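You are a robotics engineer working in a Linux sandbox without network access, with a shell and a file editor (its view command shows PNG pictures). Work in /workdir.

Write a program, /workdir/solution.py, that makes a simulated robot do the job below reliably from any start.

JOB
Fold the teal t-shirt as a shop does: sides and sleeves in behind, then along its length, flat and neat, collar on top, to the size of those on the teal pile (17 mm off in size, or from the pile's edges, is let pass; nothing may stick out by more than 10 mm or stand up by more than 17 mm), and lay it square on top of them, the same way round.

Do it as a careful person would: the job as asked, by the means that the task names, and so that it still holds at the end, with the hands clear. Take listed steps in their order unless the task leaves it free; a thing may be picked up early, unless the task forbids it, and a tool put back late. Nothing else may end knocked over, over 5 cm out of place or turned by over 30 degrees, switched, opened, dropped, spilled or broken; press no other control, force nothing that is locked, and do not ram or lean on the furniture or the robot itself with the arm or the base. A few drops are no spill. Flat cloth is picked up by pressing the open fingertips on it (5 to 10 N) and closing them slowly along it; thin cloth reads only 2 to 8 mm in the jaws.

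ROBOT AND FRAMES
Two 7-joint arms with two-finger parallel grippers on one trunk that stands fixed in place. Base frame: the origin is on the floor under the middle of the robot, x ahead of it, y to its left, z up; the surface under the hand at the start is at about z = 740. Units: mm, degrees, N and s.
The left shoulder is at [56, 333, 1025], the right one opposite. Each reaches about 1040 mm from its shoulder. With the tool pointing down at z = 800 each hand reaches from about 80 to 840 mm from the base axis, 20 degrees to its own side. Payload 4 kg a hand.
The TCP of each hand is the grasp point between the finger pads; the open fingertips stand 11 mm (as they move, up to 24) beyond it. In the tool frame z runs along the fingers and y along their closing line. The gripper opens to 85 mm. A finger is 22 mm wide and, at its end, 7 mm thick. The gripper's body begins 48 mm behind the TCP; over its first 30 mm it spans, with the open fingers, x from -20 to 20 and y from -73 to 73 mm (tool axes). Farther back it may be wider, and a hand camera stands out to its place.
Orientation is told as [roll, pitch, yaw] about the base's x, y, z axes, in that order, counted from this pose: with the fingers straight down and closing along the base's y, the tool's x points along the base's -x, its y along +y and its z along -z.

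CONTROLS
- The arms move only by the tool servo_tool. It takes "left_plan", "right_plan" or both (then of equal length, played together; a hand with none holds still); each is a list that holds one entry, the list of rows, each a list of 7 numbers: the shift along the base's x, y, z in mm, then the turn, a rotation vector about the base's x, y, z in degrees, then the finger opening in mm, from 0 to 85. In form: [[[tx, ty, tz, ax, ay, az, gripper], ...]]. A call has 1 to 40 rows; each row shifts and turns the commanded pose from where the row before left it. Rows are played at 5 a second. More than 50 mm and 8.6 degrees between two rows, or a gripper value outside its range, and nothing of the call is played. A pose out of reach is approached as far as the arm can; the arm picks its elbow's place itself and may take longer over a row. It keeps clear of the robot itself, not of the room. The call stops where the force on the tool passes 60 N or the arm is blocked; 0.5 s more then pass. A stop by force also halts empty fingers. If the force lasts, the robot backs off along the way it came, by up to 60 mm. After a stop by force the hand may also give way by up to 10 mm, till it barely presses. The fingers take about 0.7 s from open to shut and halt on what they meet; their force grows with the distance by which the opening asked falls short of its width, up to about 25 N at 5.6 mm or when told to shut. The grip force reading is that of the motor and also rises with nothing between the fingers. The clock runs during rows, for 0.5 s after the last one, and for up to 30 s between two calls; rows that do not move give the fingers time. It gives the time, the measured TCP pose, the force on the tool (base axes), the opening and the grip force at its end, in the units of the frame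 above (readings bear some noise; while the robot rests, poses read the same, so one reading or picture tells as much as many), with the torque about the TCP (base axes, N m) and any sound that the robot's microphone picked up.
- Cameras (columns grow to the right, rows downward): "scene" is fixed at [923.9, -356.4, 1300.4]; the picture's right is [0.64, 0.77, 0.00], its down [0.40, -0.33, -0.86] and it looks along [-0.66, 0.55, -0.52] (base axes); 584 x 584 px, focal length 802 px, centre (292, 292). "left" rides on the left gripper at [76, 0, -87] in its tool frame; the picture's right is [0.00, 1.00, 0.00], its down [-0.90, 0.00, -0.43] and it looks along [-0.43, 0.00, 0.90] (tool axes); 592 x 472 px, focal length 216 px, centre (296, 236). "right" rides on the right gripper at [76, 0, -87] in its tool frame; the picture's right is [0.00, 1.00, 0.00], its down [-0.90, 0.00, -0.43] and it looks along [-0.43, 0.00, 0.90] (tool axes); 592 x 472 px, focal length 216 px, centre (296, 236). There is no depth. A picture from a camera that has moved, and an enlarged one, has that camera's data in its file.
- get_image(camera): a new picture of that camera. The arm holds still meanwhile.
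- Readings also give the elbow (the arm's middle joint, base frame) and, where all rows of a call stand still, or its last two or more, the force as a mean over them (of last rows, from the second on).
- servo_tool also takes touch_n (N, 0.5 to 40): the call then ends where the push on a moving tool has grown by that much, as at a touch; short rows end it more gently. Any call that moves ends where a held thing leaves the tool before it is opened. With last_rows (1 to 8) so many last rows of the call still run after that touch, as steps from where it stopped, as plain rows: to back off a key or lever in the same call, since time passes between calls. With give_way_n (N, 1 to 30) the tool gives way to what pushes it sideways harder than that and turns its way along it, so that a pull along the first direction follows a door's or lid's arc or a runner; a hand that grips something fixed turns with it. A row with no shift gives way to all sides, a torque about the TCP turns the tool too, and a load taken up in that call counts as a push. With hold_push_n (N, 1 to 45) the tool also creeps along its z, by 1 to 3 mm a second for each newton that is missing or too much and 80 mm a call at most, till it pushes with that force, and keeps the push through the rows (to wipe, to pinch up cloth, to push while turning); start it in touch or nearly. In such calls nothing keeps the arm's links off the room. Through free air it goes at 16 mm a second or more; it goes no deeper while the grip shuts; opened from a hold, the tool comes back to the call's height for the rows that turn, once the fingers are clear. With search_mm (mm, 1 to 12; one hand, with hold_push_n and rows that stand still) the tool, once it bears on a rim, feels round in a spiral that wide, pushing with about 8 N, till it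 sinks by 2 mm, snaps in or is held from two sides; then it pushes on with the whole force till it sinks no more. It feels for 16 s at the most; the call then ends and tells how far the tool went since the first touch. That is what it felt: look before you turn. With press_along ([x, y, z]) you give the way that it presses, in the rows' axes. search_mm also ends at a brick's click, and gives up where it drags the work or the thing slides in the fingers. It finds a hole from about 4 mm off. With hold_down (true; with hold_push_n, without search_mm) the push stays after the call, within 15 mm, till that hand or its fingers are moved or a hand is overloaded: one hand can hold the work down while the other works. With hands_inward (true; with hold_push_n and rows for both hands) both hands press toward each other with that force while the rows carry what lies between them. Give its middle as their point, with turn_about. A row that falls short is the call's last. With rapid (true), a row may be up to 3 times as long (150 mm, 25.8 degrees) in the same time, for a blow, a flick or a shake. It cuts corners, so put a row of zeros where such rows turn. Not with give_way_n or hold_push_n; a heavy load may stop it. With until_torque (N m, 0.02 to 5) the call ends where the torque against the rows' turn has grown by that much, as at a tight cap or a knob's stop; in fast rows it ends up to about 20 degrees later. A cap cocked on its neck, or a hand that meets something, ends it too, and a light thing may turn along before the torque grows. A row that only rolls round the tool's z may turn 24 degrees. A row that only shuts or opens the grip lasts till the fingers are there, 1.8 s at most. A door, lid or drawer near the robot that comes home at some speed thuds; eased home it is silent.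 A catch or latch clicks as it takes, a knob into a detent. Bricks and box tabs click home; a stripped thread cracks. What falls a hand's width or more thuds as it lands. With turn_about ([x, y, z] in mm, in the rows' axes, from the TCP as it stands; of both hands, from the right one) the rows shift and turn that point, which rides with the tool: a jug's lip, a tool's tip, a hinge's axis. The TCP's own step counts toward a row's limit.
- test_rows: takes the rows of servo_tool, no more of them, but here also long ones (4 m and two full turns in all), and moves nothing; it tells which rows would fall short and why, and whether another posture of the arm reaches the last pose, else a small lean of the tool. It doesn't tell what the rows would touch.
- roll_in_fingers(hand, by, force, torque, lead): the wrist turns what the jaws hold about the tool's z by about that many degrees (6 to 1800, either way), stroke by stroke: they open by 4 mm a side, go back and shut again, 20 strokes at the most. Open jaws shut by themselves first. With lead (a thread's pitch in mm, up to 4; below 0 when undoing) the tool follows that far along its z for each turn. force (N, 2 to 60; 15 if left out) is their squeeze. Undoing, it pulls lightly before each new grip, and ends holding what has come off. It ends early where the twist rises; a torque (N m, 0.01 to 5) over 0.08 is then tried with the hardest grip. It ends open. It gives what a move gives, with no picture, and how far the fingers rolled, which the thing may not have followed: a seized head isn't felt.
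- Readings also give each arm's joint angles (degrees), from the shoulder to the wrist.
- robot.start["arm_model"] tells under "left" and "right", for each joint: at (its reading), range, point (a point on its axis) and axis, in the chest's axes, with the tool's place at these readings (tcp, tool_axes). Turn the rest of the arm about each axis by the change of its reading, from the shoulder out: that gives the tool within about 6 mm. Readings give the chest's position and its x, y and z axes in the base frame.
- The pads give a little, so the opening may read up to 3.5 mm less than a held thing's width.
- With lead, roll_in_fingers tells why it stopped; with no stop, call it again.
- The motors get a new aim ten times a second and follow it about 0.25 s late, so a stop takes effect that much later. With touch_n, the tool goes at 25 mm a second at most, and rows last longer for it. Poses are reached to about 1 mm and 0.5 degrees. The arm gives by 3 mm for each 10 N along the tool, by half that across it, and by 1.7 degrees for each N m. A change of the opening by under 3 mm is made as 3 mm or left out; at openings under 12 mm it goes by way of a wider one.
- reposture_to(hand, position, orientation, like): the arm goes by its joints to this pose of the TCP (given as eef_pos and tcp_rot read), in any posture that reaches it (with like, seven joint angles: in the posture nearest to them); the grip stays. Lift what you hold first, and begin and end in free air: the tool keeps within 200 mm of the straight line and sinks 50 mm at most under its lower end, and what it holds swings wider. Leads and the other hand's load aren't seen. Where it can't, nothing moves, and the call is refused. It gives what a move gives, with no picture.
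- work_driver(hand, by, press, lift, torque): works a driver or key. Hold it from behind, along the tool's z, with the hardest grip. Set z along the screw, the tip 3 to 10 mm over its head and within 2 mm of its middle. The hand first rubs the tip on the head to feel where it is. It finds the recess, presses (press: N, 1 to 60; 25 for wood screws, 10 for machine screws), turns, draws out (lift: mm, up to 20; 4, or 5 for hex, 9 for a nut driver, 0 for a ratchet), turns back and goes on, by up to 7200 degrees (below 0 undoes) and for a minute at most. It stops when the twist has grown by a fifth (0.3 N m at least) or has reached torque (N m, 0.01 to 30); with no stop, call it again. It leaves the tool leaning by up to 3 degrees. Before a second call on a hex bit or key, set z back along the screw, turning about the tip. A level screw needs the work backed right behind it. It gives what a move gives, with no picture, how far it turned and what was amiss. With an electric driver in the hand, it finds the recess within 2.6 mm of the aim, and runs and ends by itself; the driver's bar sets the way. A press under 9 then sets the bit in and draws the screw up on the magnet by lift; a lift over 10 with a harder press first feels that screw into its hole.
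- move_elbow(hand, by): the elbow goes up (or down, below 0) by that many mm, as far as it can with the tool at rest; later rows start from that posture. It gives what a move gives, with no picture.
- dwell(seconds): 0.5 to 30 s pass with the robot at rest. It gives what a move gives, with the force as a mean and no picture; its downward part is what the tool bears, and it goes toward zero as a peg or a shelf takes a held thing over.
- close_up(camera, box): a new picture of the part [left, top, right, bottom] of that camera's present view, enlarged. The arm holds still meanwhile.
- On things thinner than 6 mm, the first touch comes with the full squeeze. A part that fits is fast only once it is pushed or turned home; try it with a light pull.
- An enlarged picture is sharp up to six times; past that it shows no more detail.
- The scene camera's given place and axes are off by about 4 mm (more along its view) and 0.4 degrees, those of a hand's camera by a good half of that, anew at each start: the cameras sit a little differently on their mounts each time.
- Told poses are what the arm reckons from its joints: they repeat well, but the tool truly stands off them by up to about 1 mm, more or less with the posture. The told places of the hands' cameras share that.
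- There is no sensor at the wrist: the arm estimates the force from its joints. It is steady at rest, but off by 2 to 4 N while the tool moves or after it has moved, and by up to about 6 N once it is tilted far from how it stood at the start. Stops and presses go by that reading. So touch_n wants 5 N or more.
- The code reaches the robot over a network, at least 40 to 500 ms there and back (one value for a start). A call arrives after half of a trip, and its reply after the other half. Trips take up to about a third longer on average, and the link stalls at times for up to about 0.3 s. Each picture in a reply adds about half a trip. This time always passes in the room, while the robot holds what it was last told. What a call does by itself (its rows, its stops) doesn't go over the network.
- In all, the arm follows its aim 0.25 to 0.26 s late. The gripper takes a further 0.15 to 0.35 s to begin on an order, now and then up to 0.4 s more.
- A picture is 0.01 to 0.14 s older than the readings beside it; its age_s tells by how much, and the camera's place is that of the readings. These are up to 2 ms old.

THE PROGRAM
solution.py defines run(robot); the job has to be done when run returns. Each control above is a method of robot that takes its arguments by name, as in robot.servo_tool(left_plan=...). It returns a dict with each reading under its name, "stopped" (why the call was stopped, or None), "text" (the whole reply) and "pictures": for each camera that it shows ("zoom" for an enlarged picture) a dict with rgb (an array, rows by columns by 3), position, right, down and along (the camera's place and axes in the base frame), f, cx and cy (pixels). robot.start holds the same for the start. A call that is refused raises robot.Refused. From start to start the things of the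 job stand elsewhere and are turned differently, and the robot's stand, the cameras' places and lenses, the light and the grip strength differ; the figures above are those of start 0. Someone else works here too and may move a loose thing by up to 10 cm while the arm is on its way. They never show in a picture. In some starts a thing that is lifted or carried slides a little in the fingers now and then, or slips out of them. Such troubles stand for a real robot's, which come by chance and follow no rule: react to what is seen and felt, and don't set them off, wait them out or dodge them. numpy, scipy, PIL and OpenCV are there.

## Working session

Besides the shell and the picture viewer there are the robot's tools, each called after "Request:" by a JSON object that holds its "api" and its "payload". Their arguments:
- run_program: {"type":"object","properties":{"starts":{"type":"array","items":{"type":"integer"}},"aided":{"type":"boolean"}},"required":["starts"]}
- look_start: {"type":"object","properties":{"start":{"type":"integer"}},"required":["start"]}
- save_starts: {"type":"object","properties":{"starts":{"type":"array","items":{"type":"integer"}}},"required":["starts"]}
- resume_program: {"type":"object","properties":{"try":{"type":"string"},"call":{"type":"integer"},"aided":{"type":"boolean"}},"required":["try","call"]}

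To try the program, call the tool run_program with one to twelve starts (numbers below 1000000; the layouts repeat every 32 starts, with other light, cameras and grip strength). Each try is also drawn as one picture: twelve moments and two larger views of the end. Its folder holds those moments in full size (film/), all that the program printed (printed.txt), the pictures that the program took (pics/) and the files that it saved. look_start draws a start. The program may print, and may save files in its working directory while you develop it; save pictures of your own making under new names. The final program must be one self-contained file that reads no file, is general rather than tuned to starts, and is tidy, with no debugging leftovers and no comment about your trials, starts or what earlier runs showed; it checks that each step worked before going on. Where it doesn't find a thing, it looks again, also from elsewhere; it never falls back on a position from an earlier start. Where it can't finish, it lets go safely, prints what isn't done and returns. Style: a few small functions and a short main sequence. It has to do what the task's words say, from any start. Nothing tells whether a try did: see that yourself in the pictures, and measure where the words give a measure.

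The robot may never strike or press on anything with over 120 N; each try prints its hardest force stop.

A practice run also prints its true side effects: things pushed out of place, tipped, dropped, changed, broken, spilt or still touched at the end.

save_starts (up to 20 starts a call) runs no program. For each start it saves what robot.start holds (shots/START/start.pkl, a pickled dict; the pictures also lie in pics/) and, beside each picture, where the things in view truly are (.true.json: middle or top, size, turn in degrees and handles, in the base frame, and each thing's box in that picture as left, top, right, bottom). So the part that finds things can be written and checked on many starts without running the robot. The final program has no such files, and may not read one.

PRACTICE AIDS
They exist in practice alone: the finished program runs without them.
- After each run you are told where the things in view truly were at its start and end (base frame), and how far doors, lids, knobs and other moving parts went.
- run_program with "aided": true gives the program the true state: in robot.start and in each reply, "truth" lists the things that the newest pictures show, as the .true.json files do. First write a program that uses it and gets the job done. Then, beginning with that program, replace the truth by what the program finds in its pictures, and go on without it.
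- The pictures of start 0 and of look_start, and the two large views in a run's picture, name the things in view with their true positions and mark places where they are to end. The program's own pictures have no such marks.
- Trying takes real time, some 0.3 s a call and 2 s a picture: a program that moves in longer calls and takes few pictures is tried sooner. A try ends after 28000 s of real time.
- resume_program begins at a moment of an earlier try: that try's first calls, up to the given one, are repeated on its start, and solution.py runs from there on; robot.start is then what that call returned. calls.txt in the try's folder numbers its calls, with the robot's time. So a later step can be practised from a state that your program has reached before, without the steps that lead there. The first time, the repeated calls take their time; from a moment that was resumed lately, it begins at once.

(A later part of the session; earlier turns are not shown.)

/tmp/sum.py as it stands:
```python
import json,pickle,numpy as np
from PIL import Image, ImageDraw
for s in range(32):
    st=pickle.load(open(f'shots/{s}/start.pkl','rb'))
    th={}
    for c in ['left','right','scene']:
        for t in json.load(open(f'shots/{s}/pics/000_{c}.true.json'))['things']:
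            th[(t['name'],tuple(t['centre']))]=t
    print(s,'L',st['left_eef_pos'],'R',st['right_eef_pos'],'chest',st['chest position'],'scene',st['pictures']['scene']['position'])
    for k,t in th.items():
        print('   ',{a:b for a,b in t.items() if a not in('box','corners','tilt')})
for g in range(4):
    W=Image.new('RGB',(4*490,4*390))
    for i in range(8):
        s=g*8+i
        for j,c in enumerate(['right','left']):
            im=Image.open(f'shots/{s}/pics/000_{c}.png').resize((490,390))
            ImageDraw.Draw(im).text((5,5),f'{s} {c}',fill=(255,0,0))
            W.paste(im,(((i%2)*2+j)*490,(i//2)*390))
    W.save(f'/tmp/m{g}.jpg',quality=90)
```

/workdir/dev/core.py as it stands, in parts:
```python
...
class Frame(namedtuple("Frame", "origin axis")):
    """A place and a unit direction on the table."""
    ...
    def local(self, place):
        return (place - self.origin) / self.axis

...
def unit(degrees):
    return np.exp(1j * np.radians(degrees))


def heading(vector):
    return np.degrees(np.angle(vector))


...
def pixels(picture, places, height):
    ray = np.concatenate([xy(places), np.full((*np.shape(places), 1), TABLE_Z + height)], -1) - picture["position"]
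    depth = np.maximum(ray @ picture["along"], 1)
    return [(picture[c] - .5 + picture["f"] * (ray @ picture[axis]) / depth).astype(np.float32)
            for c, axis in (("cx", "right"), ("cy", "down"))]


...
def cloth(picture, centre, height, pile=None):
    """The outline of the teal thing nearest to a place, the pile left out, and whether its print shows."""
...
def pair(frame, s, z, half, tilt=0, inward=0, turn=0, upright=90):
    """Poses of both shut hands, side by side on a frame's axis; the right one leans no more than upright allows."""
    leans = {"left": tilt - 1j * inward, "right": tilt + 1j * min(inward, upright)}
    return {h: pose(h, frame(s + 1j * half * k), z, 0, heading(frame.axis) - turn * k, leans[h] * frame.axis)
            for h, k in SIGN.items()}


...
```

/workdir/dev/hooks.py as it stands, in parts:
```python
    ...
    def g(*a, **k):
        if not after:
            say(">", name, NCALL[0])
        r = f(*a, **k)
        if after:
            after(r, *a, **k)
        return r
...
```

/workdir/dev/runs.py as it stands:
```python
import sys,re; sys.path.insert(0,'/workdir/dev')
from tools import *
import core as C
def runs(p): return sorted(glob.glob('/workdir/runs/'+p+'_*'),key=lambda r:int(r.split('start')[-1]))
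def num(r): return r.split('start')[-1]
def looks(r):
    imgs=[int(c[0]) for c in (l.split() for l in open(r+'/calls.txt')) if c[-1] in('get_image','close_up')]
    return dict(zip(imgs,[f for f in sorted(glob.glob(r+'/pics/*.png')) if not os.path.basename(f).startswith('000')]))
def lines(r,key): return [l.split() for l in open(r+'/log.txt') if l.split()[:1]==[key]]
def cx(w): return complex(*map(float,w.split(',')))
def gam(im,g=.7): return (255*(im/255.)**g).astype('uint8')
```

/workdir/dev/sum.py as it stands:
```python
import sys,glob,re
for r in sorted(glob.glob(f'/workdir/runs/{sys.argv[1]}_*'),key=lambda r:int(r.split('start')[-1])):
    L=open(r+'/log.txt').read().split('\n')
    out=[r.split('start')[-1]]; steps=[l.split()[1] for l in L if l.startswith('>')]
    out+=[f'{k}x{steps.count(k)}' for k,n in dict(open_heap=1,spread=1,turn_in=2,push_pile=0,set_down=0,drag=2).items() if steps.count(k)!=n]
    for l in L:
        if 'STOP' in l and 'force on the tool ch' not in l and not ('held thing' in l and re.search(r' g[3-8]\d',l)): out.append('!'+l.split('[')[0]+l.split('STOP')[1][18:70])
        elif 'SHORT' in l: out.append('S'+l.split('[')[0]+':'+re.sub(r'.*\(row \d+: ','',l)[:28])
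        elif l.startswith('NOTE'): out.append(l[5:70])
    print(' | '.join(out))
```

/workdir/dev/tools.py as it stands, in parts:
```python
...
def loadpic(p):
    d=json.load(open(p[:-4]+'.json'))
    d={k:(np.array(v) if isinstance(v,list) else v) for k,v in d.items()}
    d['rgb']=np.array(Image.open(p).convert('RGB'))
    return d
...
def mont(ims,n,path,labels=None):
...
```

```bash
cd /workdir; diff <(sed -n '/^def side_grips/,/^def take_packet/p' dev/core_025.py) <(sed -n '/^def side_grips/,/^def take_packet/p' dev/core.py) | cut -c1-190; grep -h "NOTE W\|strip\|widths" runs/025_*/log.txt | head -30 | cut -c1-150
```

```text
1c1
< def side_grips(shirt, edge, far):
---
> def side_grips(shirt, edge, side):
3,41c3,54
<     k, near = SIGN[far], HANDS[far == "left"]
<     hem = corner(edge, 1, k, 14, 10)
<     s = np.clip(extreme(edge[edge.real < 200], 1j * k).real + 10, 115, 140)
<     cuff = s + 1j * (side_at(edge, s, k) - 12 * k)
<     say("side", k, hem, cuff)
<     return {far: side_grip(shirt, hem, k), near: Grip(shirt(cuff), heading(shirt.axis) + 25 * k, 25 * unit(25 * k) * shirt.axis)}
< 
< 
< def drag(arms, grips, by):
<     """Draw the shirt over the table by what the hands hold; tell where they are then."""
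<     moved = {h: grip._replace(place=grip.place + by) for h, grip in grips.items()}
<     arms.move({h: [pose(h, grip.place, 14, 0, grip.side, grip.lean)] for h, grip in moved.items()}, step=20)
<     return moved
< 
< 
< def free_sleeve(arms, shirt, edge):
<     """Draw the shirt to the left, so that its right sleeve unrolls from under it."""
<     grips = side_grips(shirt, edge, "left")
<     pinch(arms, grips, 28, 38)
<     drag(arms, grips, 70j * shirt.axis)
<     unfold_jaws(arms, dict.fromkeys(HANDS, 1j * shirt.axis), 34, 10)
< 
< 
< def fold_side(arms, shirt, edge, far, pull=0):
<     """Fold one side with its sleeve over the back."""
<     k, near = SIGN[far], HANDS[far == "left"]
<     grips = side_grips(shirt, edge, far)
<     hem, cuff = (shirt.local(grips[h].place) for h in (far, near))
<     pinch(arms, grips, 28, 38)
<     if pull:
<         grips = drag(arms, grips, 1j * k * pull * shirt.axis)
<         shirt = Frame(shirt(1j * k * pull), shirt.axis)
<     goals = {far: side_grip(shirt, np.conj(hem) + 1j * k * (WIDTH + V["hem"]), k, -25),
<              near: Grip(shirt(np.conj(cuff) + V["ds"] + 1j * k * (WIDTH + V["cuff"])), heading(shirt.axis) - V["yaw"] * k, (15 + V["cl"] * 1j * k) * shirt.axis)}
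<     turn_over(arms, grips, goals, ((.07, .21, .07), (.25, .36, .25), (.5, .42, .5), (.75, .36, .75), (.93, .21, .93), (1, 0, 1)))
<     if V["sw"] is None:
<         let_go(arms, HANDS)
<     else:
<         unfold_jaws(arms, dict.fromkeys(HANDS, -1j * k * shirt.axis), 34, V["sw"])
---
>     k, local = SIGN[side], shirt.local(edge)
>     s = np.clip(extreme(local[local.real < 200], 1j * k).real + 10, 115, 140)
>     cuff = Grip(shirt(s + 1j * (side_at(local, s, k) - 12 * k)), heading(shirt.axis) + 25 * k, 25 * unit(25 * k) * shirt.axis)
>     return {side: side_grip(shirt, far_corner(local, k), k), OTHER[side]: cuff}
> 
> 
> def drag(arms, shirt, edge, side, by):
>     """Draw the shirt toward one side, so that its other sleeve unrolls from under it; tell the grips then."""
>     grips = side_grips(shirt, edge, side)
>     pinch(arms, grips, 28, 38, OTHER[side])
>     grips = {h: grip._replace(place=grip.place + 1j * SIGN[side] * by * shirt.axis) for h, grip in grips.items()}
>     arms.move({h: pose(h, grip.place, 14, 0, grip.side, grip.lean) for h, grip in grips.items()}, step=20)
>     return grips
> 
> 
> def turn_in(arms, shirt, grips, side):
>     """Carry the held hem corner and cuff over the back, as if mirrored in the fold."""
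>     k, goals = SIGN[side], {}
>     for hand, grip in grips.items():
>         place = np.conj(shirt.local(grip.place)) + 1j * k * (STRIP + 34)
>         goals[hand] = side_grip(shirt, place, k, -25) if hand == side else side_grip(shirt, place, k, -45, -10, 15)
>     arc = ((.07, .21, .07), (.25, .36, .25), (.5, .42, .5), (.75, .36, .75), (.93, .21, .93), (1, 0, 1))
>     arms.move(*turned(grips, goals, arc), step=30)
>     open_outward(arms, dict.fromkeys(grips, -1j * k * shirt.axis), 34)
> 
> 
> def fold_side(arms, shirt, pile, side, edge):
>     """Fold in what lies beyond one side's fold till nothing does; tell the outline then."""
>     for _ in range(3):
>         grips = {h: grip for h, grip in side_grips(shirt, edge, side).items()
>                  if SIGN[side] * shirt.local(grip.place).imag > STRIP / 2 + 24}
>         if not grips:
>             return edge
>         pinch(arms, grips, 28, 38, OTHER[side])
>         turn_in(arms, shirt, grips, side)
>         edge, _ = find(arms, "left", shirt.at(215), 540, 9, pile)
>     raise Trouble(f"the {side} side does not stay folded")
> 
> 
> def fold_sides(arms, work, pile, edge):
>     """Free both sleeves and fold the sides with them over the back; tell the strip's frame and outline."""
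>     drag(arms, collar_frame(edge, work), edge, "left", 70)
>     open_outward(arms, dict.fromkeys(HANDS, 1j * work.axis), 34, 10)
>     edge, _ = find(arms, "left", work.at(225 + 60j), 540, 5, pile)
>     shirt = collar_frame(edge, work)
>     turn_in(arms, shirt.at(-80j), drag(arms, shirt, edge, "right", 80), "right")
>     shirt = shirt.at(-80j)
>     edge = fold_side(arms, shirt, pile, "right", find(arms, "left", shirt.at(215), 540, 9, pile)[0])
>     a, b = (s + 1j * side_at(shirt.local(edge), s, -1) for s in (70, 370))
>     shirt = shirt.at(a, b - a).at(-70 + .5j * STRIP)
>     edge = fold_side(arms, shirt, pile, "left", edge)
>     return strip_frame(edge, shirt), edge
46,47c59,60
<     end, bite = end_at(edge, 0, 1) + V["over"], V["bite1"]
<     places = {h: 38 + 1j * (side_at(edge, 45, k) - bite * k) for h, k in SIGN.items()}
---
>     local = strip.local(edge)
>     places = {h: 38 + 1j * (side_at(local, 45, k) - 20 * k) for h, k in SIGN.items()}
50,121c63,73
<     goals = {h: side_grip(strip, end + 1j * half * k, k, 24, 0, 20) for h, k in SIGN.items()}
<     say("length", end, *places.values())
<     pinch(arms, grips, 32, bite + 20)
<     H = V["H"]
<     lag = lambda z: 1 - (185 - np.sqrt(185 ** 2 - z * z)) / 400
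<     turn_over(arms, grips, goals, ((.02, .07, .15), (.07, .125, .45), (.17, .16, .75), (.3, .17, 1), (.6, (65 + H) / 800, 1), (.85, H / 400, 1)))
<     for h in HANDS:
<         arms.picture(h)
<     turn_over(arms, grips, goals, ((lag(H), (H - 8) / 400, 1), (lag(H / 2), (H / 2 - 8) / 400, 1), (1, .01, 1)))
<     unfold_jaws(arms, sideways(strip), 36, V["wipe1"])
< 
< 
< def strip_frame(edge, about):
<     """The frame of a shirt with its sides folded in: from the collar along its middle."""
<     local = about.local(edge)
<     a, b = (np.median([middle(local, s).imag for s in np.linspace(*span, 9)]) * 1j + np.mean(span) for span in ((45, 130), (290, 400)))
<     line = Frame(about(a), about.axis * unit(heading(b - a)))
<     return Frame(line(line.local(edge).real.min()), line.axis)
< 
< 
< def packet_frame(edge, about):
<     """The frame at the middle of a folded shirt, with its length and width."""
<     local = about.local(edge)
<     near, far = local.real.min(), local.real.max()
<     a, b = middle(local, near + 35), middle(local, far - 55)
<     frame = Frame(about(a), about.axis * unit(heading(b - a)))
<     local = frame.local(edge)
<     near, far = local.real.min(), local.real.max()
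<     width = np.mean([side_at(local, s, 1) - side_at(local, s, -1) for s in np.linspace(near + 30, far - 50, 5)])
<     return Frame(frame((near + far) / 2), frame.axis), far - near, width
< 
< 
< def stack(arms, packet, edge, pile):
<     """Take all layers at both sides of the open end, lift the packet and draw it down on the pile."""
<     top, bite, sweep = PILE_HEIGHT, V["bite2"], V["sweep"]
<     s, gap = edge.real.max() - V["gs"], bite + 15
<     # the inner finger starts `bite` inside the edge
<     places = {h: s + 1j * (side_at(edge, s - 10, k) - k * (bite - gap * (1 - sweep) / 2)) for h, k in SIGN.items()}
<     say("all layers", *places.values())
<     pinch(arms, {h: side_grip(packet, places[h], k, V["lean"], 0, 20, sweep) for h, k in SIGN.items()}, 38, gap)
<     half = abs(arms.place("left") - arms.place("right")) / 2
<     held = Frame(packet(sum(places.values()) / 2), packet.axis)
<     hang = s - edge.real.min()
<     arms.move(together(*(pair(held, x, z, half, 20, 22) for x, z in ((-8, 45), (-22, 80)))), step=30)
<     arms.move(together(pair(held, -22, 80, half + 30, 20, 22)), step=3.1, touch_n=5)
<     half = abs(arms.place("left") - arms.place("right")) / 2 - V["ease"]
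<     say("NOTE half", half)
<     for h in HANDS:
<         arms.picture(h)
<     lift = ((-60, 130, 15), (-140, hang + 20, 10), (-170, top + hang + 35, 5))
<     arms.move(together(*(pair(held, x, z, half, tilt, 22) for x, z, tilt in lift)), step=30)
<     scene(arms, held(-170), 170, 170)
<     arms.call("move_elbow", hand="right", by=150)
<     goal = Frame(pile(1j * sum(places.values()).imag / 2), pile.axis)
<     arms.move(together(pair(Frame(goal(0) + 100j, pile.axis), -100, top + hang + 35, half, 0, 22, 0, 10)), step=35)
<     arms.call("move_elbow", hand="right", by=150)
<     near = s - hang
<     lay = ((near - V["drag"], hang + 35, 0), (near - V["drag"], hang - 5, 0), (near + 25, hang - 55, 5), (s - 18, 45, 18), (s + 4, V["lz"], 20))
<     arms.move(together(*(pair(goal, x, top + z, half, tilt, 22, 0, 10) for x, z, tilt in lay)), step=25)
<     unfold_jaws(arms, sideways(pile), 40, V["wipe2"])
< 
< 
< def pat(arms, frame, places, base):
<     """Press the cloth flat at these places with the right hand's open fingertips."""
<     for place in places:
<         arms.move({"right": [pose("right", frame(place), base + 48, 60, heading(frame.axis), 0, True)]})
<         press(arms, {"right": 60}, 48, 12)
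<         for _ in range(3):
<             here = arms.here("right")
<             here[2] = base + 48
<             if not arms.move({"right": [here]}):
<                 break
---
>     goals = {h: side_grip(strip, end_at(local, 0) - 6 + 1j * half * k, k, 24, 0, 20) for h, k in SIGN.items()}
>     pinch(arms, grips, 32, 40)
>     course = ((.02, .07, .15), (.07, .125, .45), (.17, .16, .75), (.3, .17, 1), (.6, .17, 1), (.85, .175, 1),
>               (.966, .155, 1), (.992, .07, 1), (1, .01, 1))
>     arms.move(*turned(grips, goals, course), step=30)
>     open_outward(arms, sideways(strip), 36)
> 
> 
> # ---------------------------------------------------------------- stacking
> 
> def take_packet(arms, strip, hem, pile):
widths 80/-99 80/-97 81/-91 88/-86 93/-83 99/-73 3.0 442.5
widths 104/-74 111/-71 115/-68 119/-69 122/-69 122/-67 -7.4 429.0
widths 65/-87 69/-86 76/-84 85/-84 95/-83 97/-69 -6.1 432.2
widths 70/-105 71/-100 78/-93 86/-89 94/-82 98/-76 -11.8 429.3
widths 79/-98 83/-97 83/-92 87/-89 91/-86 90/-77 3.1 442.4
widths 49/-111 58/-111 64/-103 73/-96 86/-86 94/-73 0.5 446.2
widths 76/-97 85/-94 86/-91 92/-89 96/-85 98/-75 4.6 440.7
widths 192/-59 209/-64 215/-65 186/-68 188/-67 187/-58 -4.7 430.2
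widths 68/-107 69/-102 70/-96 77/-92 86/-85 93/-73 -1.5 435.7
widths 73/-99 76/-95 79/-89 89/-84 98/-80 103/-71 0.6 445.2
```

```bash
cd /workdir/dev; cat > sk.py <<'E'
from runs import *
for p in ('026','027'):
  for r in runs(p):
    L=open(r+'/log.txt').read().split('\n')
    res=[l.split() for l in L if l.startswith('NOTE L')]
    if not res: continue
    w=res[0]; off=[(int(x.split('/')[0])-int(x.split('/')[1]))/2 for x in w[3:6]]
    pl=[l.split() for l in L if l.startswith('pile')][-1]; pile=C.Frame(cx(pl[1]),C.unit(float(pl[2])))
    P=C.pair(pile,-105,62+165,58,0,22,0,10)
    ll=[complex(*P[h][4:6])/pile.axis for h in C.HANDS]
    P2=C.pair(pile,60,80,58,20,22,0,10); l2=[complex(*P2[h][4:6])/pile.axis for h in C.HANDS]
    i=[k for k,l in enumerate(L) if l.startswith('> stack')][0]
    pre=[l for l in L[:i] if re.match(r'\d+\[',l) and ' R ' in l][-1]
    Ls=re.findall(r'[LR] (\S+) F(\S+) g(\S+)',pre)
    print(num(r),'pile %.0f,%.0f h%.0f'%(pile.origin.real,pile.origin.imag,C.heading(pile.axis)),'off',off,'ends',w[2],'lean hang',*['%.0f,%.0f'%(x.real,x.imag) for x in ll],'lay',*['%.0f,%.0f'%(x.real,x.imag) for x in l2],'take',*[a[0].split(',')[-1]+' '+a[2] for a in Ls])
E
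python3 sk.py; grep -h "NOTE" ../runs/025_start0/log.txt ../runs/025_start13/log.txt| cut -c1-150; python3 sum.py 025 | cut -c1-330
```

```text
37 pile 535,-542 h24 off [-12.5, -8.5, -2.5] ends -102..120 lean hang -1,-52 -0,10 lay 24,-49 20,10 take t30 6.4/18 t30 6.7/20
42 pile 646,-292 h32 off [-14.0, -9.5, -6.0] ends -101..113 lean hang 0,-25 0,10 lay 20,-22 20,10 take t30 7.2/21 t32 8.1/22
44 pile 504,-572 h35 off [-12.5, -7.0, -2.5] ends -111..115 lean hang -11,-60 0,10 lay 17,-55 20,10 take t30 7.6/26 t30 6.5/21
45 pile 501,-288 h3 off [3.5, 5.0, 7.0] ends -99..121 lean hang 0,-22 0,10 lay 20,-22 20,10 take t30 6.5/20 t30 6.5/21
47 pile 575,-153 h-13 off [-8.0, -5.5, -5.0] ends -110..114 lean hang 0,-22 0,10 lay 20,-22 20,10 take t30 6.8/25 t30 6.4/19
50 pile 619,-442 h6 off [-13.5, -8.0, 0.0] ends -111..114 lean hang 8,-38 0,10 lay 30,-37 20,10 take t30 4.8/42 t30 7.2/32
51 pile 691,-212 h-1 off [-6.0, -3.0, 3.0] ends -119..104 lean hang -0,-22 0,10 lay 22,-24 20,10 take t30 6.5/18 t30 7.2/7
54 pile 618,-332 h-3 off [4.0, 6.0, 8.0] ends -108..113 lean hang 2,-24 0,10 lay 24,-26 20,10 take t30 6.5/30 t30 6.5/20
58 pile 725,-265 h14 off [3.5, 3.0, 0.5] ends -107..112 lean hang 3,-27 0,10 lay 24,-27 20,10 take t32 6.8/13 t30 6.5/12
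59 pile 484,-152 h-0 off [-5.0, -5.5, -6.5] ends -109..116 lean hang 0,-22 0,10 lay 20,-22 20,10 take t30 6.8/36 t30 6.0/29
60 pile 614,-181 h-32 off [0.0, 1.5, 6.0] ends -112..120 lean hang -0,-22 0,10 lay 23,-22 20,10 take t30 6.0/18 t30 6.8/18
NOTE P 226x 176 180 182
NOTE half 63.8
NOTE L -112..111 91/93 100/91 102/89 pile+2-3
NOTE P -114..111 91/88 99/89 104/88 pile+3-2
NOTE redo stopped in row 12 (left hand): the arm was blocked (arm near
NOTE P 234x 191 216 192
NOTE half 67.7
NOTE L -189..102 193/78 86/81 90/81 pile-1-3
NOTE P -189..102 199/77 88/81 91/80 pile+4-7
0 | open_heapx0 | spreadx0 | turn_inx0 | dragx0 | P 226x 176 180 182 | half 63.8 | L -112..111 91/93 100/91 102/89 pile+2-3 | P -114..111 91/88 99/89 104/88 pile+3-2
2 | open_heapx0 | spreadx0 | turn_inx0 | dragx0 | P 228x 182 189 180 | half 62.3 | L -115..114 101/98 102/99 97/92 pile+1-4 | P -115..118 98/99 102/102 100/96 pile+2-4
4 | open_heapx0 | spreadx0 | turn_inx0 | dragx0 | P 229x 260 281 273 | half 125.1 | L -123..100 192/95 177/80 104/79 pile+0-4 | P -123..99 193/108 175/80 109/78 pile+1-4
7 | open_heapx0 | spreadx0 | turn_inx0 | dragx0 | P 219x 170 171 171 | half 61.8 | L -105..117 88/91 90/90 96/86 pile-2-1 | P -110..113 82/91 88/93 96/93 pile+0-1
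9 | open_heapx0 | spreadx0 | turn_inx0 | dragx0 | P 228x 176 179 179 | half 65.4 | L -114..117 96/92 100/95 102/92 pile+0-1 | P -119..118 99/86 102/92 108/92 pile+0-1
13 | open_heapx0 | spreadx0 | turn_inx0 | dragx0 | !61(right hand): the arm was blocked (hand on  | !62 (right hand): the arm was blocked (hand on | !70 (left hand): the arm was blocked (arm near left han | redo stopped in row 12 (left hand): the arm was blocked (arm near | P 234x 191 216 192 | half 67.7 | L -189..102 193/78 86/
15 | open_heapx0 | spreadx0 | turn_inx0 | dragx0 | P 224x 171 177 168 | half 51.8 | L -111..115 85/95 83/95 86/84 pile+2+1 | P -112..115 84/94 84/100 86/85 pile+3+1
19 | open_heapx0 | spreadx0 | turn_inx0 | dragx0 | !50(right hand): the arm was blocked; the comm | !52(right hand): the arm was blocked; the comm | !53(left hand): the arm was blocked (arm near 
22 | open_heapx0 | spreadx0 | turn_inx0 | dragx0 | P 226x 181 187 191 | half 65.2 | L -203..116 106/81 107/92 100/82 pile+0-1 | P -206..109 106/89 103/96 96/94 pile+3-0
25 | open_heapx0 | spreadx0 | turn_inx0 | dragx0 | P 217x 170 170 167 | half 61.9 | L -104..123 91/87 95/84 96/89 pile-1-1 | P -104..122 89/87 94/84 96/90 pile-1-1
26 | open_heapx0 | spreadx0 | turn_inx0 | dragx0 | P 223x 191 186 179 | half 60.0 | L -123..116 92/124 100/128 88/95 pile+1+0 | P -122..128 91/120 100/121 87/98 pile+1+0
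28 | open_heapx0 | spreadx0 | turn_inx0 | dragx0 | !54(left hand): the arm was blocked (arm near 
```

```bash
cd /workdir; W=6 python3 dev/y.py 027 220 packet,L,F
```

```text
(no output)
```

View /tmp/o.jpg

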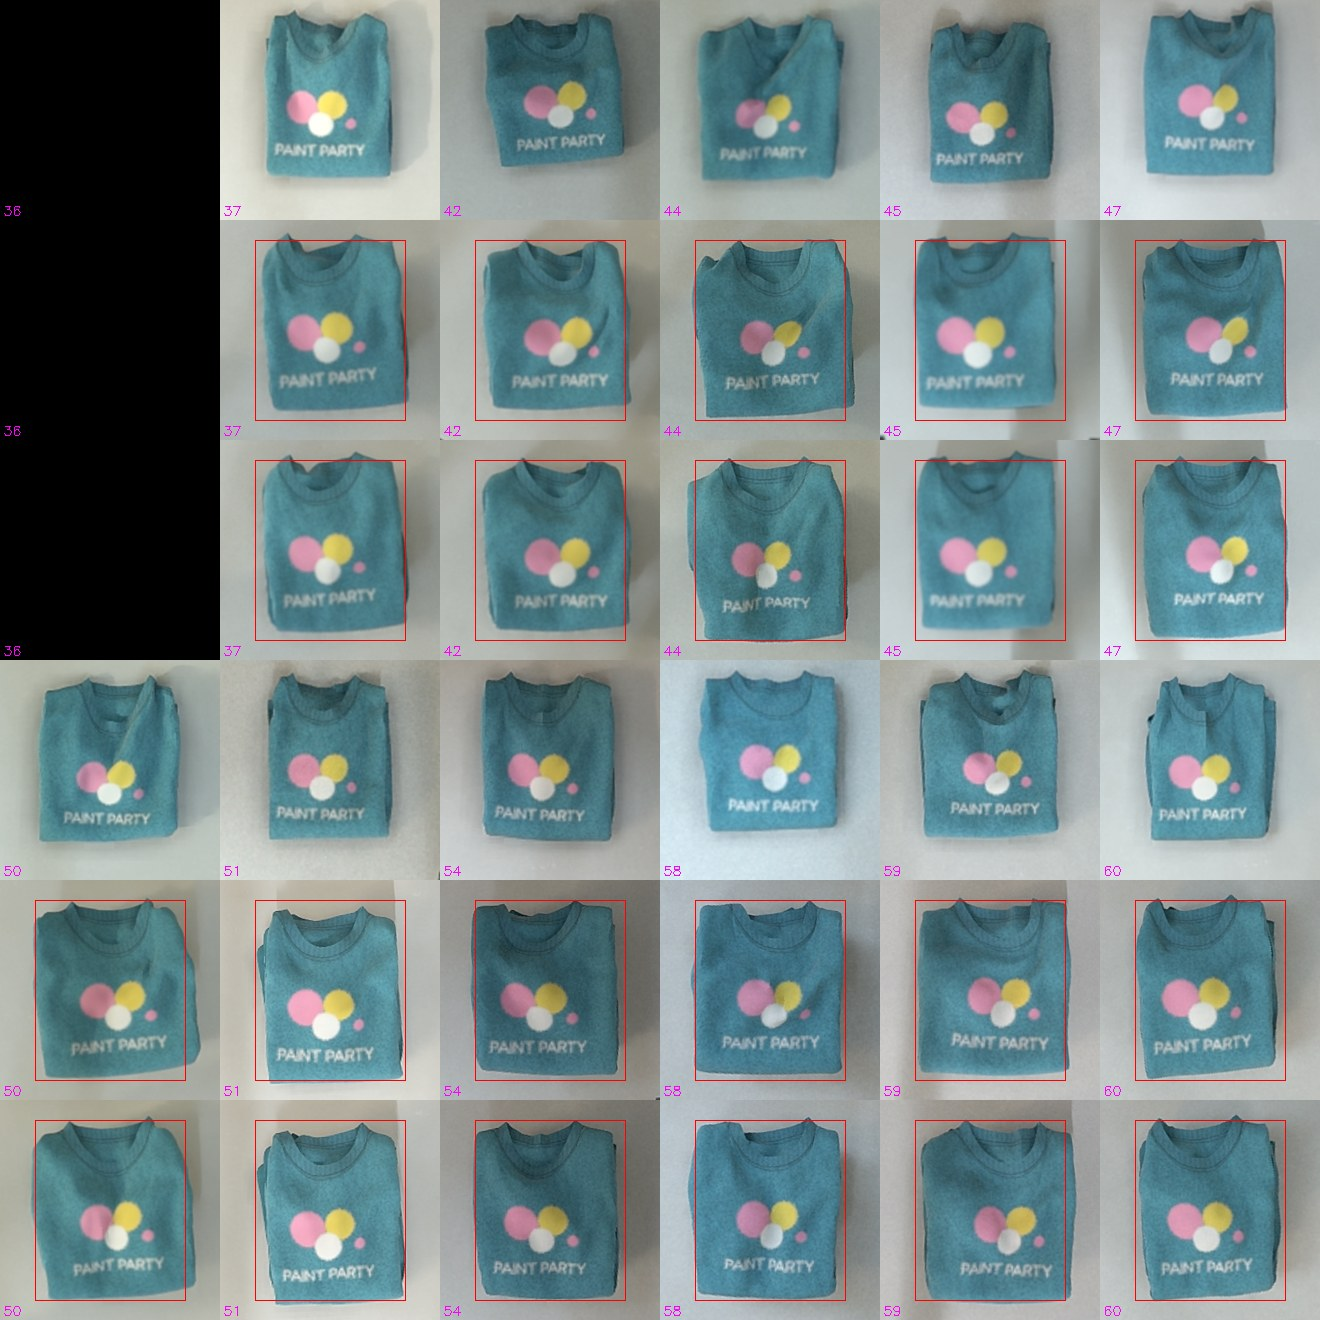

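```bash
cd /workdir/dev; cat > w.py <<'E'
# before/after the left fold with grips and goals
from runs import *
ims=[]
sel=sys.argv[2].split(',')
for r in runs(sys.argv[1]):
    if num(r) not in sel: continue
    L=open(r+'/log.txt').read().split('\n'); F=looks(r)
    ti=[k for k,l in enumerate(L) if l.startswith('> turn_in')][1]
    pre=[l.split() for l in L[:ti] if 'FIND' in l][-1]; post=[l.split() for l in L[ti:] if 'FIND' in l][0]
    g=lambda l:[complex(*map(float,x.split(',')[:2])) for x in re.findall(r'[LR] (\S+) F',l)]
    grips=g(L[ti-1]); goals=g([l for l in L[ti+1:ti+4] if re.search(r'g[1-9]\.\d/',l)][-1])
    fr=C.Frame(cx(post[3]),C.unit(float(post[4][1:])))
    s=np.arange(235,-235,-1.); t=np.arange(230,-110,-1.); P=fr(s[:,None]+1j*t)
    E=[]
    for w in (pre,post):
        pic=loadpic(F[int(w[1])]); E.append(fr.local(C.cloth(pic,fr.origin,9)[0]))
    for w in (pre,post):
        pic=loadpic(F[int(w[1])]); im=gam(cv2.remap(pic['rgb'],*C.pixels(pic,P,9),cv2.INTER_CUBIC))
        for q in E[0][::4]: cv2.circle(im,(int(230-q.imag),int(235-q.real)),0,(255,0,0),-1)
        for q,c in zip(fr.local(np.array(grips+goals)),[(255,255,0)]*2+[(255,0,255)]*2): cv2.circle(im,(int(230-q.imag),int(235-q.real)),3,c,-1)
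        cv2.putText(im,num(r),(3,15),0,.5,(255,0,255),1); ims.append(im)
mont(ims,4,'/tmp/o.jpg')
E
python3 w.py 027 60,51,45,59
```

```text
(no output)
```

View /tmp/o.jpg

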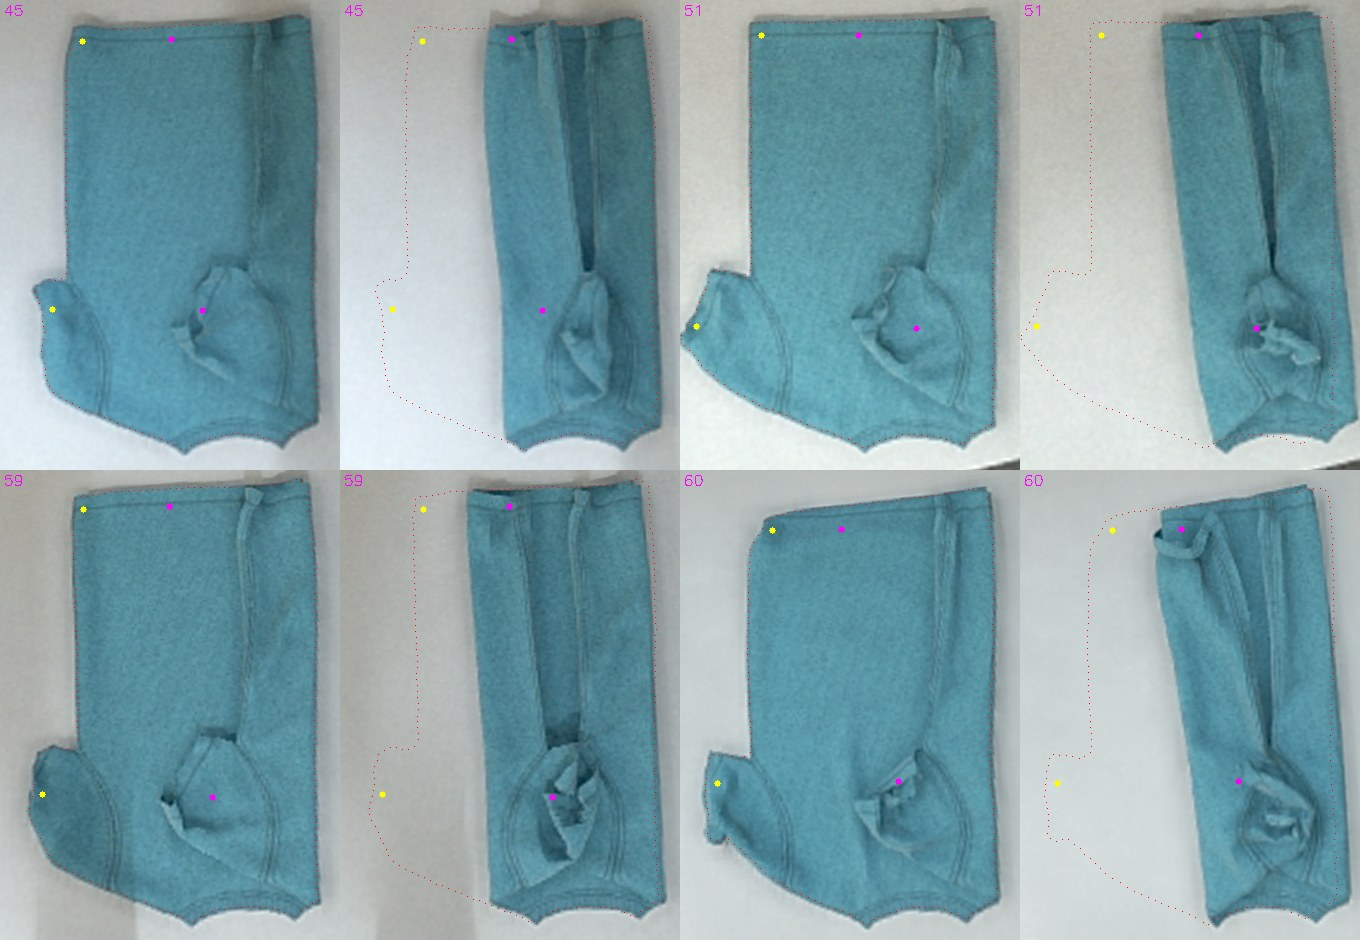

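```bash
cd /workdir/dev; ls -t *.py | head -40 | tr '\n' ' '; for f in m5.py m6.py; do echo "== $f"; grep -n "sw\|V\.\|V =" $f | cut -c1-260 | head -14; done; grep -n "^V\b\|^V =" -A3 core_025.py | cut -c1-300; ls ../runs | sed 's/_.*//' | uniq -c | tr '\n' ' '; head -3 ../runs/023_start2/log.txt | cut -c1-300
```

```text
w.py sk.py st.py runs.py y.py sum.py fake.py m7.py hooks.py core.py e7.py core_025.py t.py v.py r2.py m6.py tips.py core_018.py z.py m5.py r1.py m4.py core_013.py m3.py m2.py m1.py tab.py lib.py e6.py e5.py base.py e4.py tools.py e3.py e2.py e1.py == m5.py
7:    V.update(d=[12, 18, 24][i % 3], lean=[10, 20][i // 3 % 2], yaw=[25, -10][i // 6], cuff=[10, 25][i % 2], cs=[115, 140][i // 2 % 2], back=[0, 25][i // 4 % 2])
== m6.py
7:    V.update(scene=1, yaw=-10, over=-6, bite1=20, gs=58, drag=0, cl=45, hem=33, wipe1=0, lean=16)
8:    V.update(dict(zip(NAMES.split(), TABLE[i])))
      1 002       1 004       3 005       6 006       1 007       1 008      12 009       8 010       8 011      12 012       8 013      12 014       1 015       1 016       1 017      12 018       1 019       1 020       1 021       1 022      12 023       1 024      12 025       2 026      12 027 {'sw': 0, 'cl': 20, 'hem': 32, 'cuff': 32, 'H': 90, 'wipe1': 15, 'bite2': 45, 'sweep': 0.6, 'lean': 16, 'wipe2': 15}
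1[9|11] L 380,250,440,0,t6 F2,-1,-0 g85.1/0 e336 
2[18|22] R 380,-249,440,0,t6 F1,-0,0 g85.1/0 e-336 
```

```bash
cd /workdir/dev; sed -n 1,6p m6.py | cut -c1-700; for r in ../runs/023_*; do echo -n "${r##*start} "; head -1 $r/log.txt | cut -c1-70 | tr '\n' ' '; grep widths $r/log.txt | cut -c1-80; echo; done | grep -v '^$'; W=6 python3 y.py 023 210 turn_in 2>&1 | tail -1; grep -n "FIND\|^>" ../runs/023_start2/log.txt | head -30 | cut -c1-100
```

```text
def main(robot):
    arms = Arms(robot)
    n = start_no(robot)
    i = STARTS.index(n)
0 {'sw': None, 'cl': 20, 'hem': 38, 'cuff': 36, 'H': 70, 'wipe1': 0, 'bi widths 85/-98 82/-99 76/-99 75/-101 75/-105 76/-107 1.9 439.9
13 {'sw': 20, 'cl': 45, 'hem': 38, 'cuff': 36, 'H': 70, 'wipe1': 15, 'bit widths 93/-90 91/-87 89/-85 90/-92 88/-101 81/-108 -2.3 433.7
15 {'sw': None, 'cl': 20, 'hem': 32, 'cuff': 32, 'H': 110, 'wipe1': 0, 'b widths 79/-96 80/-97 74/-97 76/-101 76/-106 77/-106 0.9 436.0
19 {'sw': 0, 'cl': 20, 'hem': 38, 'cuff': 36, 'H': 70, 'wipe1': 15, 'bite widths 83/-103 85/-104 79/-106 80/-107 83/-111 82/-112 -0.2 432.0
2 {'sw': 0, 'cl': 20, 'hem': 32, 'cuff': 32, 'H': 90, 'wipe1': 15, 'bite widths 86/-102 85/-95 83/-89 84/-93 85/-94 82/-96 4.4 435.3
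22 {'sw': 20, 'cl': 20, 'hem': 32, 'cuff': 32, 'H': 90, 'wipe1': 0, 'bite widths 81/9 93/-73 102/-109 100/-132 98/-129 86/-126 -8.1 425.8
25 {'sw': None, 'cl': 45, 'hem': 32, 'cuff': 32, 'H': 70, 'wipe1': 15, 'b widths 84/-102 84/-103 80/-102 79/-103 81/-106 79/-105 4.2 439.2
26 {'sw': 0, 'cl': 45, 'hem': 38, 'cuff': 36, 'H': 90, 'wipe1': 0, 'bite2 widths 95/-89 88/-83 85/-84 86/-94 84/-103 75/-110 -0.9 435.6
28 {'sw': 20, 'cl': 45, 'hem': 32, 'cuff': 32, 'H': 110, 'wipe1': 15, 'bi widths 97/-79 99/-74 96/-73 94/-86 91/-99 79/-112 -2.0 434.2
4 {'sw': 20, 'cl': 20, 'hem': 38, 'cuff': 36, 'H': 110, 'wipe1': 0, 'bit widths 84/-95 81/-95 79/-95 81/-98 81/-102 79/-103 -3.3 428.6
7 {'sw': None, 'cl': 45, 'hem': 38, 'cuff': 36, 'H': 90, 'wipe1': 15, 'b widths 84/-100 84/-100 80/-102 81/-104 81/-107 75/-108 -1.4 428.7
9 {'sw': 0, 'cl': 45, 'hem': 32, 'cuff': 32, 'H': 110, 'wipe1': 0, 'bite widths 100/-86 98/-85 91/-86 88/-93 86/-100 80/-103 -0.4 436.9
```

```bash
cd /workdir/dev; grep -n -B3 -A2 "widths" ../runs/023_start7/log.txt | cut -c1-220; for r in ../runs/023_*; do echo -n "${r##*start} "; head -1 $r/log.txt | cut -c1-24 | tr '\n' ' '; grep -i "truth\|top" $r/log.txt | sed 's/.*\]\]//' | tr '\n' ' ' | cut -c1-150; echo; done
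```

```text
49-pile 568,-314 -15.1 1.1
50-50[128|1462] L 536,36,430,-1,t12 F0,-0,2 g85.3/0 e266 R 401,-332,380,0,t9 F1,1,0 g85.3/0 e-304 
51-  SHOT 52 side2 face False [[811, 105, 767], [806, -6, 759], [503, -23, 757], [487, 80, 766], [394, 34, 742]] 777.0 0.5
52:widths 84/-100 84/-100 80/-102 81/-104 81/-107 75/-108 -1.4 428.7
53-length 422.1 38,71 38,-72
54-53[134|1473] L 420,119,32,-153,t23 F1,1,3 g40.0/0 e491 R 427,-63,32,157,t24 F-1,0,2 g40.0/0 e-426 
0 {'sw': None, 'cl': 20, ' 15[46|489] L 614,275,450,-19,t26 F-2,-4,1 g3.6/8 e366 R 607,-74,450,17,t26 F-0,3,-1 g4.3/25 e-268 STOP stopped in row 18 (left hand): the force on the

13 {'sw': 20, 'cl': 45, 'he 15[49|462] L 534,227,450,-19,t26 F1,-2,-0 g2.8/6 e345 R 528,-124,450,17,t25 F-0,4,-2 g3.6/37 e-294 STOP stopped in row 17 (right hand): the force on t

15 {'sw': None, 'cl': 20, ' 15[49|525] L 531,370,449,-18,t26 F2,-2,2 g4.0/8 e375 R 529,20,450,18,t27 F0,3,2 g4.4/35 e-248 STOP stopped in row 18 (left hand): the force on the too

19 {'sw': 0, 'cl': 20, 'hem 15[44|368] L 664,322,450,-18,t26 F2,-4,2 g2.0/26 e358 R 663,-33,449,18,t29 F0,2,-3 g5.2/17 e-241 STOP stopped in row 18 (left hand): the force on the 

2 {'sw': 0, 'cl': 20, 'hem 15[44|565] L 567,215,451,-18,t25 F1,0,-0 g4.0/8 e360 R 567,-110,450,18,t25 F-1,1,-0 g5.3/15 e-298 STOP stopped in row 15 (left hand): the force on the

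22 {'sw': 20, 'cl': 20, 'he 14[46|620] L 564,102,449,-19,t25 F-2,-0,2 g0.0/26 e326 R 560,-98,450,17,t25 F-2,1,0 g4.5/33 e-302 STOP stopped in row 10 (left hand): the held thing l

25 {'sw': None, 'cl': 45, ' 15[45|459] L 530,174,450,-18,t25 F2,-2,2 g3.2/7 e339 R 530,-174,449,18,t25 F-2,0,-1 g4.8/20 e-332 STOP stopped in row 17 (right hand): the force on th

26 {'sw': 0, 'cl': 45, 'hem 15[41|367] L 663,263,450,-18,t25 F-1,-2,-2 g3.1/29 e366 R 662,-76,449,18,t28 F0,2,-1 g4.9/29 e-256 STOP stopped in row 16 (right hand): the force on t

28 {'sw': 20, 'cl': 45, 'he 15[50|516] L 617,364,451,-18,t26 F1,-2,-1 g2.8/13 e356 R 615,7,450,19,t29 F2,2,-2 g4.8/31 e-221 STOP stopped in row 19 (right hand): the force on the 

4 {'sw': 20, 'cl': 20, 'he 15[44|602] L 530,308,449,-18,t25 F-0,-2,0 g3.6/9 e345 R 530,-24,450,18,t25 F-0,1,-0 g4.4/32 e-255 STOP stopped in row 15 (right hand): the force on th

7 {'sw': None, 'cl': 45, ' 15[42|396] L 615,206,450,-19,t25 F-1,-2,1 g2.4/43 e327 R 607,-141,451,17,t25 F-2,4,-2 g4.1/43 e-302 STOP stopped in row 17 (left hand): the force on t

9 {'sw': 0, 'cl': 45, 'hem 15[45|418] L 565,161,450,-19,t26 F0,-3,-0 g3.2/22 e339 R 559,-181,451,17,t26 F1,2,-0 g4.4/23 e-327 STOP stopped in row 17 (left hand): the force on th
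```

```bash
cd /workdir/dev; cat > s23.py <<'E'
from runs import *
ims=[]
rr=sorted(runs('023'),key=lambda r:open(r+'/log.txt').readline()[:24])
for r in rr:
    F=looks(r); S=lines(r,'SHOT'); v=open(r+'/log.txt').readline()[:24]
    print(num(r),v,*[w[2]+':'+w[-2] for w in S])
    w=[w for w in S if w[2]=='side2']
    if not w: continue
    w=w[0]; pts=np.array(eval(''.join(w[5:-2]))); neck=complex(*pts[4,:2]); hem=complex(*pts[:2,:2].mean(0))
    fr=C.Frame(neck,(hem-neck)/abs(hem-neck)); s=np.arange(440,-20,-1.1); t=np.arange(120,-120,-1.1)
    pic=loadpic(F[int(w[1])]); im=gam(cv2.remap(pic['rgb'],*C.pixels(pic,fr(s[:,None]+1j*t),9),cv2.INTER_CUBIC))
    cv2.putText(im,num(r)+v.replace("'",'').replace(' ',''),(3,15),0,.45,(255,0,255),1); ims.append(im)
mont(ims,6,'/tmp/o.jpg')
E
python3 s23.py
```

```text
2 {'sw': 0, 'cl': 20, 'hem lay1:772.0 lay2:771.0 side1:773.0 side2:792.0 packet:787.0 laid:845.0 patted:841.0
19 {'sw': 0, 'cl': 20, 'hem lay1:774.0 lay2:773.0 side1:782.0 side2:778.0 packet:786.0 laid:863.0 patted:845.0
9 {'sw': 0, 'cl': 45, 'hem lay1:765.0 lay2:766.0 side1:769.0 side2:771.0 packet:779.0 laid:846.0 patted:835.0
26 {'sw': 0, 'cl': 45, 'hem lay1:769.0 lay2:773.0 side1:782.0 side2:779.0 packet:778.0 laid:841.0 patted:833.0
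4 {'sw': 20, 'cl': 20, 'he lay1:777.0 lay2:769.0 side1:774.0 side2:774.0 packet:786.0 laid:843.0 patted:834.0
22 {'sw': 20, 'cl': 20, 'he lay1:809.0 lay2:773.0 side1:787.0 side2:787.0
13 {'sw': 20, 'cl': 45, 'he lay1:771.0 lay2:776.0 side1:781.0 side2:778.0 packet:778.0 laid:844.0 patted:832.0
28 {'sw': 20, 'cl': 45, 'he lay1:773.0 lay2:773.0 side1:783.0 side2:782.0 packet:786.0 laid:848.0 patted:841.0
0 {'sw': None, 'cl': 20, ' lay1:766.0 lay2:773.0 side1:771.0 side2:782.0 packet:780.0 laid:838.0 patted:833.0
15 {'sw': None, 'cl': 20, ' lay1:771.0 lay2:768.0 side1:786.0 side2:786.0 packet:777.0 laid:844.0 patted:832.0
7 {'sw': None, 'cl': 45, ' lay1:776.0 lay2:769.0 side1:778.0 side2:777.0 packet:784.0 laid:847.0 patted:837.0
25 {'sw': None, 'cl': 45, ' lay1:767.0 lay2:768.0 side1:779.0 side2:779.0 packet:779.0 laid:854.0 patted:845.0
```

View /tmp/o.jpg

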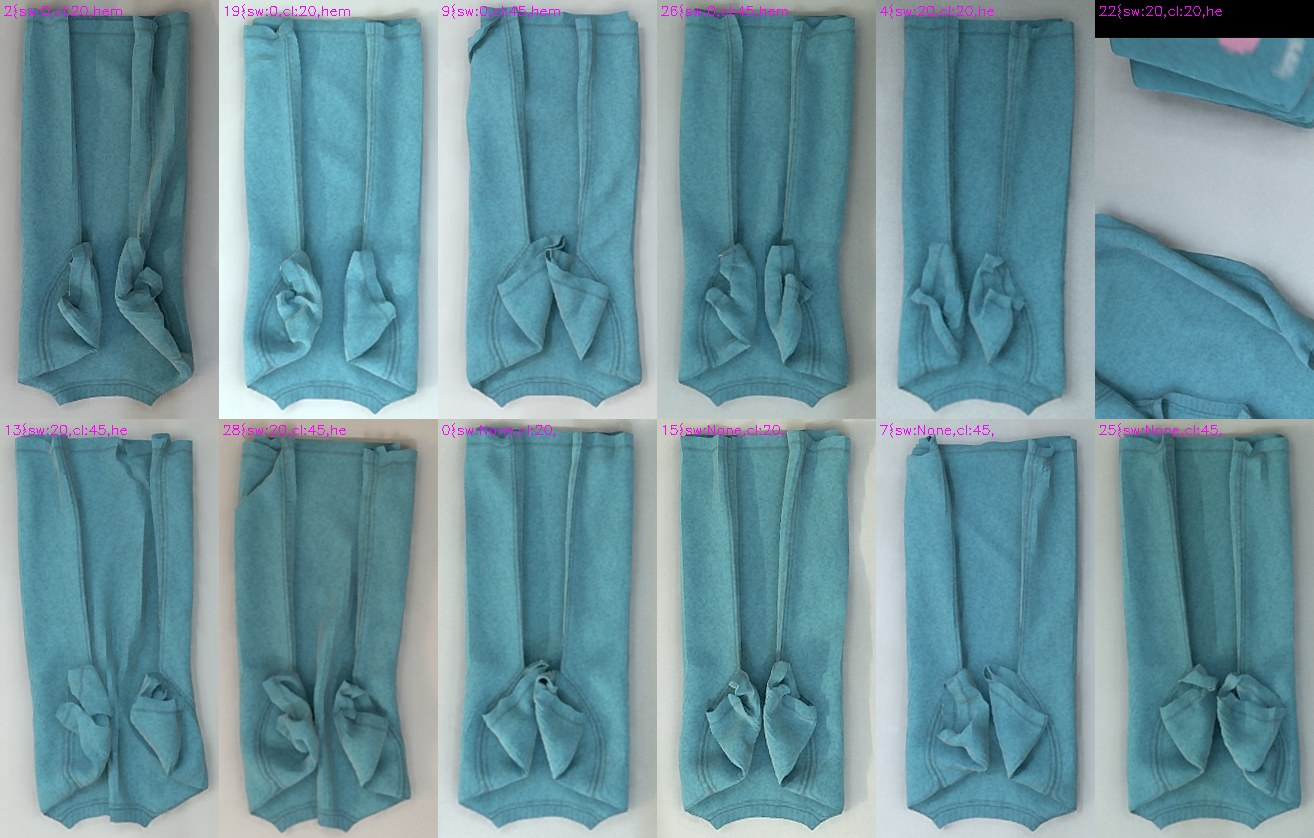

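```bash
cd /workdir/dev; cat > s23.py <<'E'
from runs import *
rows={'lay2':[],'packet':[],'patted':[]}
rr=sorted(runs('023'),key=lambda r:open(r+'/log.txt').readline()[:24])
for r in rr:
    if num(r) not in '0 15 7 25 9 19'.split(): continue
    F=looks(r); S=lines(r,'SHOT'); v=open(r+'/log.txt').readline(); print(num(r),v.strip(),*[' '.join(w[1:]) for w in lines(r,'NOTE')])
    for tag in rows:
        w=[w for w in S if w[2]==tag][0]; pts=np.array(eval(''.join(w[5:-2]))); neck=complex(*pts[4,:2])
        R,z=(270,5) if tag=='lay2' else (150,14) if tag=='packet' else (150,75)
        fr=C.Frame(neck+(210 if tag=='lay2' else -100),1); s=np.linspace(R,-R,220)
        pic=loadpic(F[int(w[1])]); im=gam(cv2.remap(pic['rgb'],*C.pixels(pic,fr(s[:,None]+1j*s),z),cv2.INTER_CUBIC))
        cv2.putText(im,num(r),(3,15),0,.45,(255,0,255),1); rows[tag].append(im)
mont(sum(rows.values(),[]),6,'/tmp/o.jpg')
E
python3 s23.py; grep -n "pat(" m6.py core_025.py | cut -c1-200
```

```text
19 {'sw': 0, 'cl': 20, 'hem': 38, 'cuff': 36, 'H': 70, 'wipe1': 15, 'bite2': 35, 'sweep': 0.6, 'lean': 22, 'wipe2': 0} P 228x196 half 85.5 
core_025.py:593:def pat(arms, frame, places, base):Traceback (most recent call last):
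  File "/workdir/dev/s23.py", line 8, in <module>
    w=[w for w in S if w[2]==tag][0]; pts=np.array(eval(''.join(w[5:-2]))); neck=complex(*pts[4,:2])
                                                   ~~~~^^^^^^^^^^^^^^^^^^
  File "<string>", line 1
    755],[868,98,750],[778,47,758],[791,242,760],[895,147,742]]
       ^
SyntaxError: unmatched ']'
```

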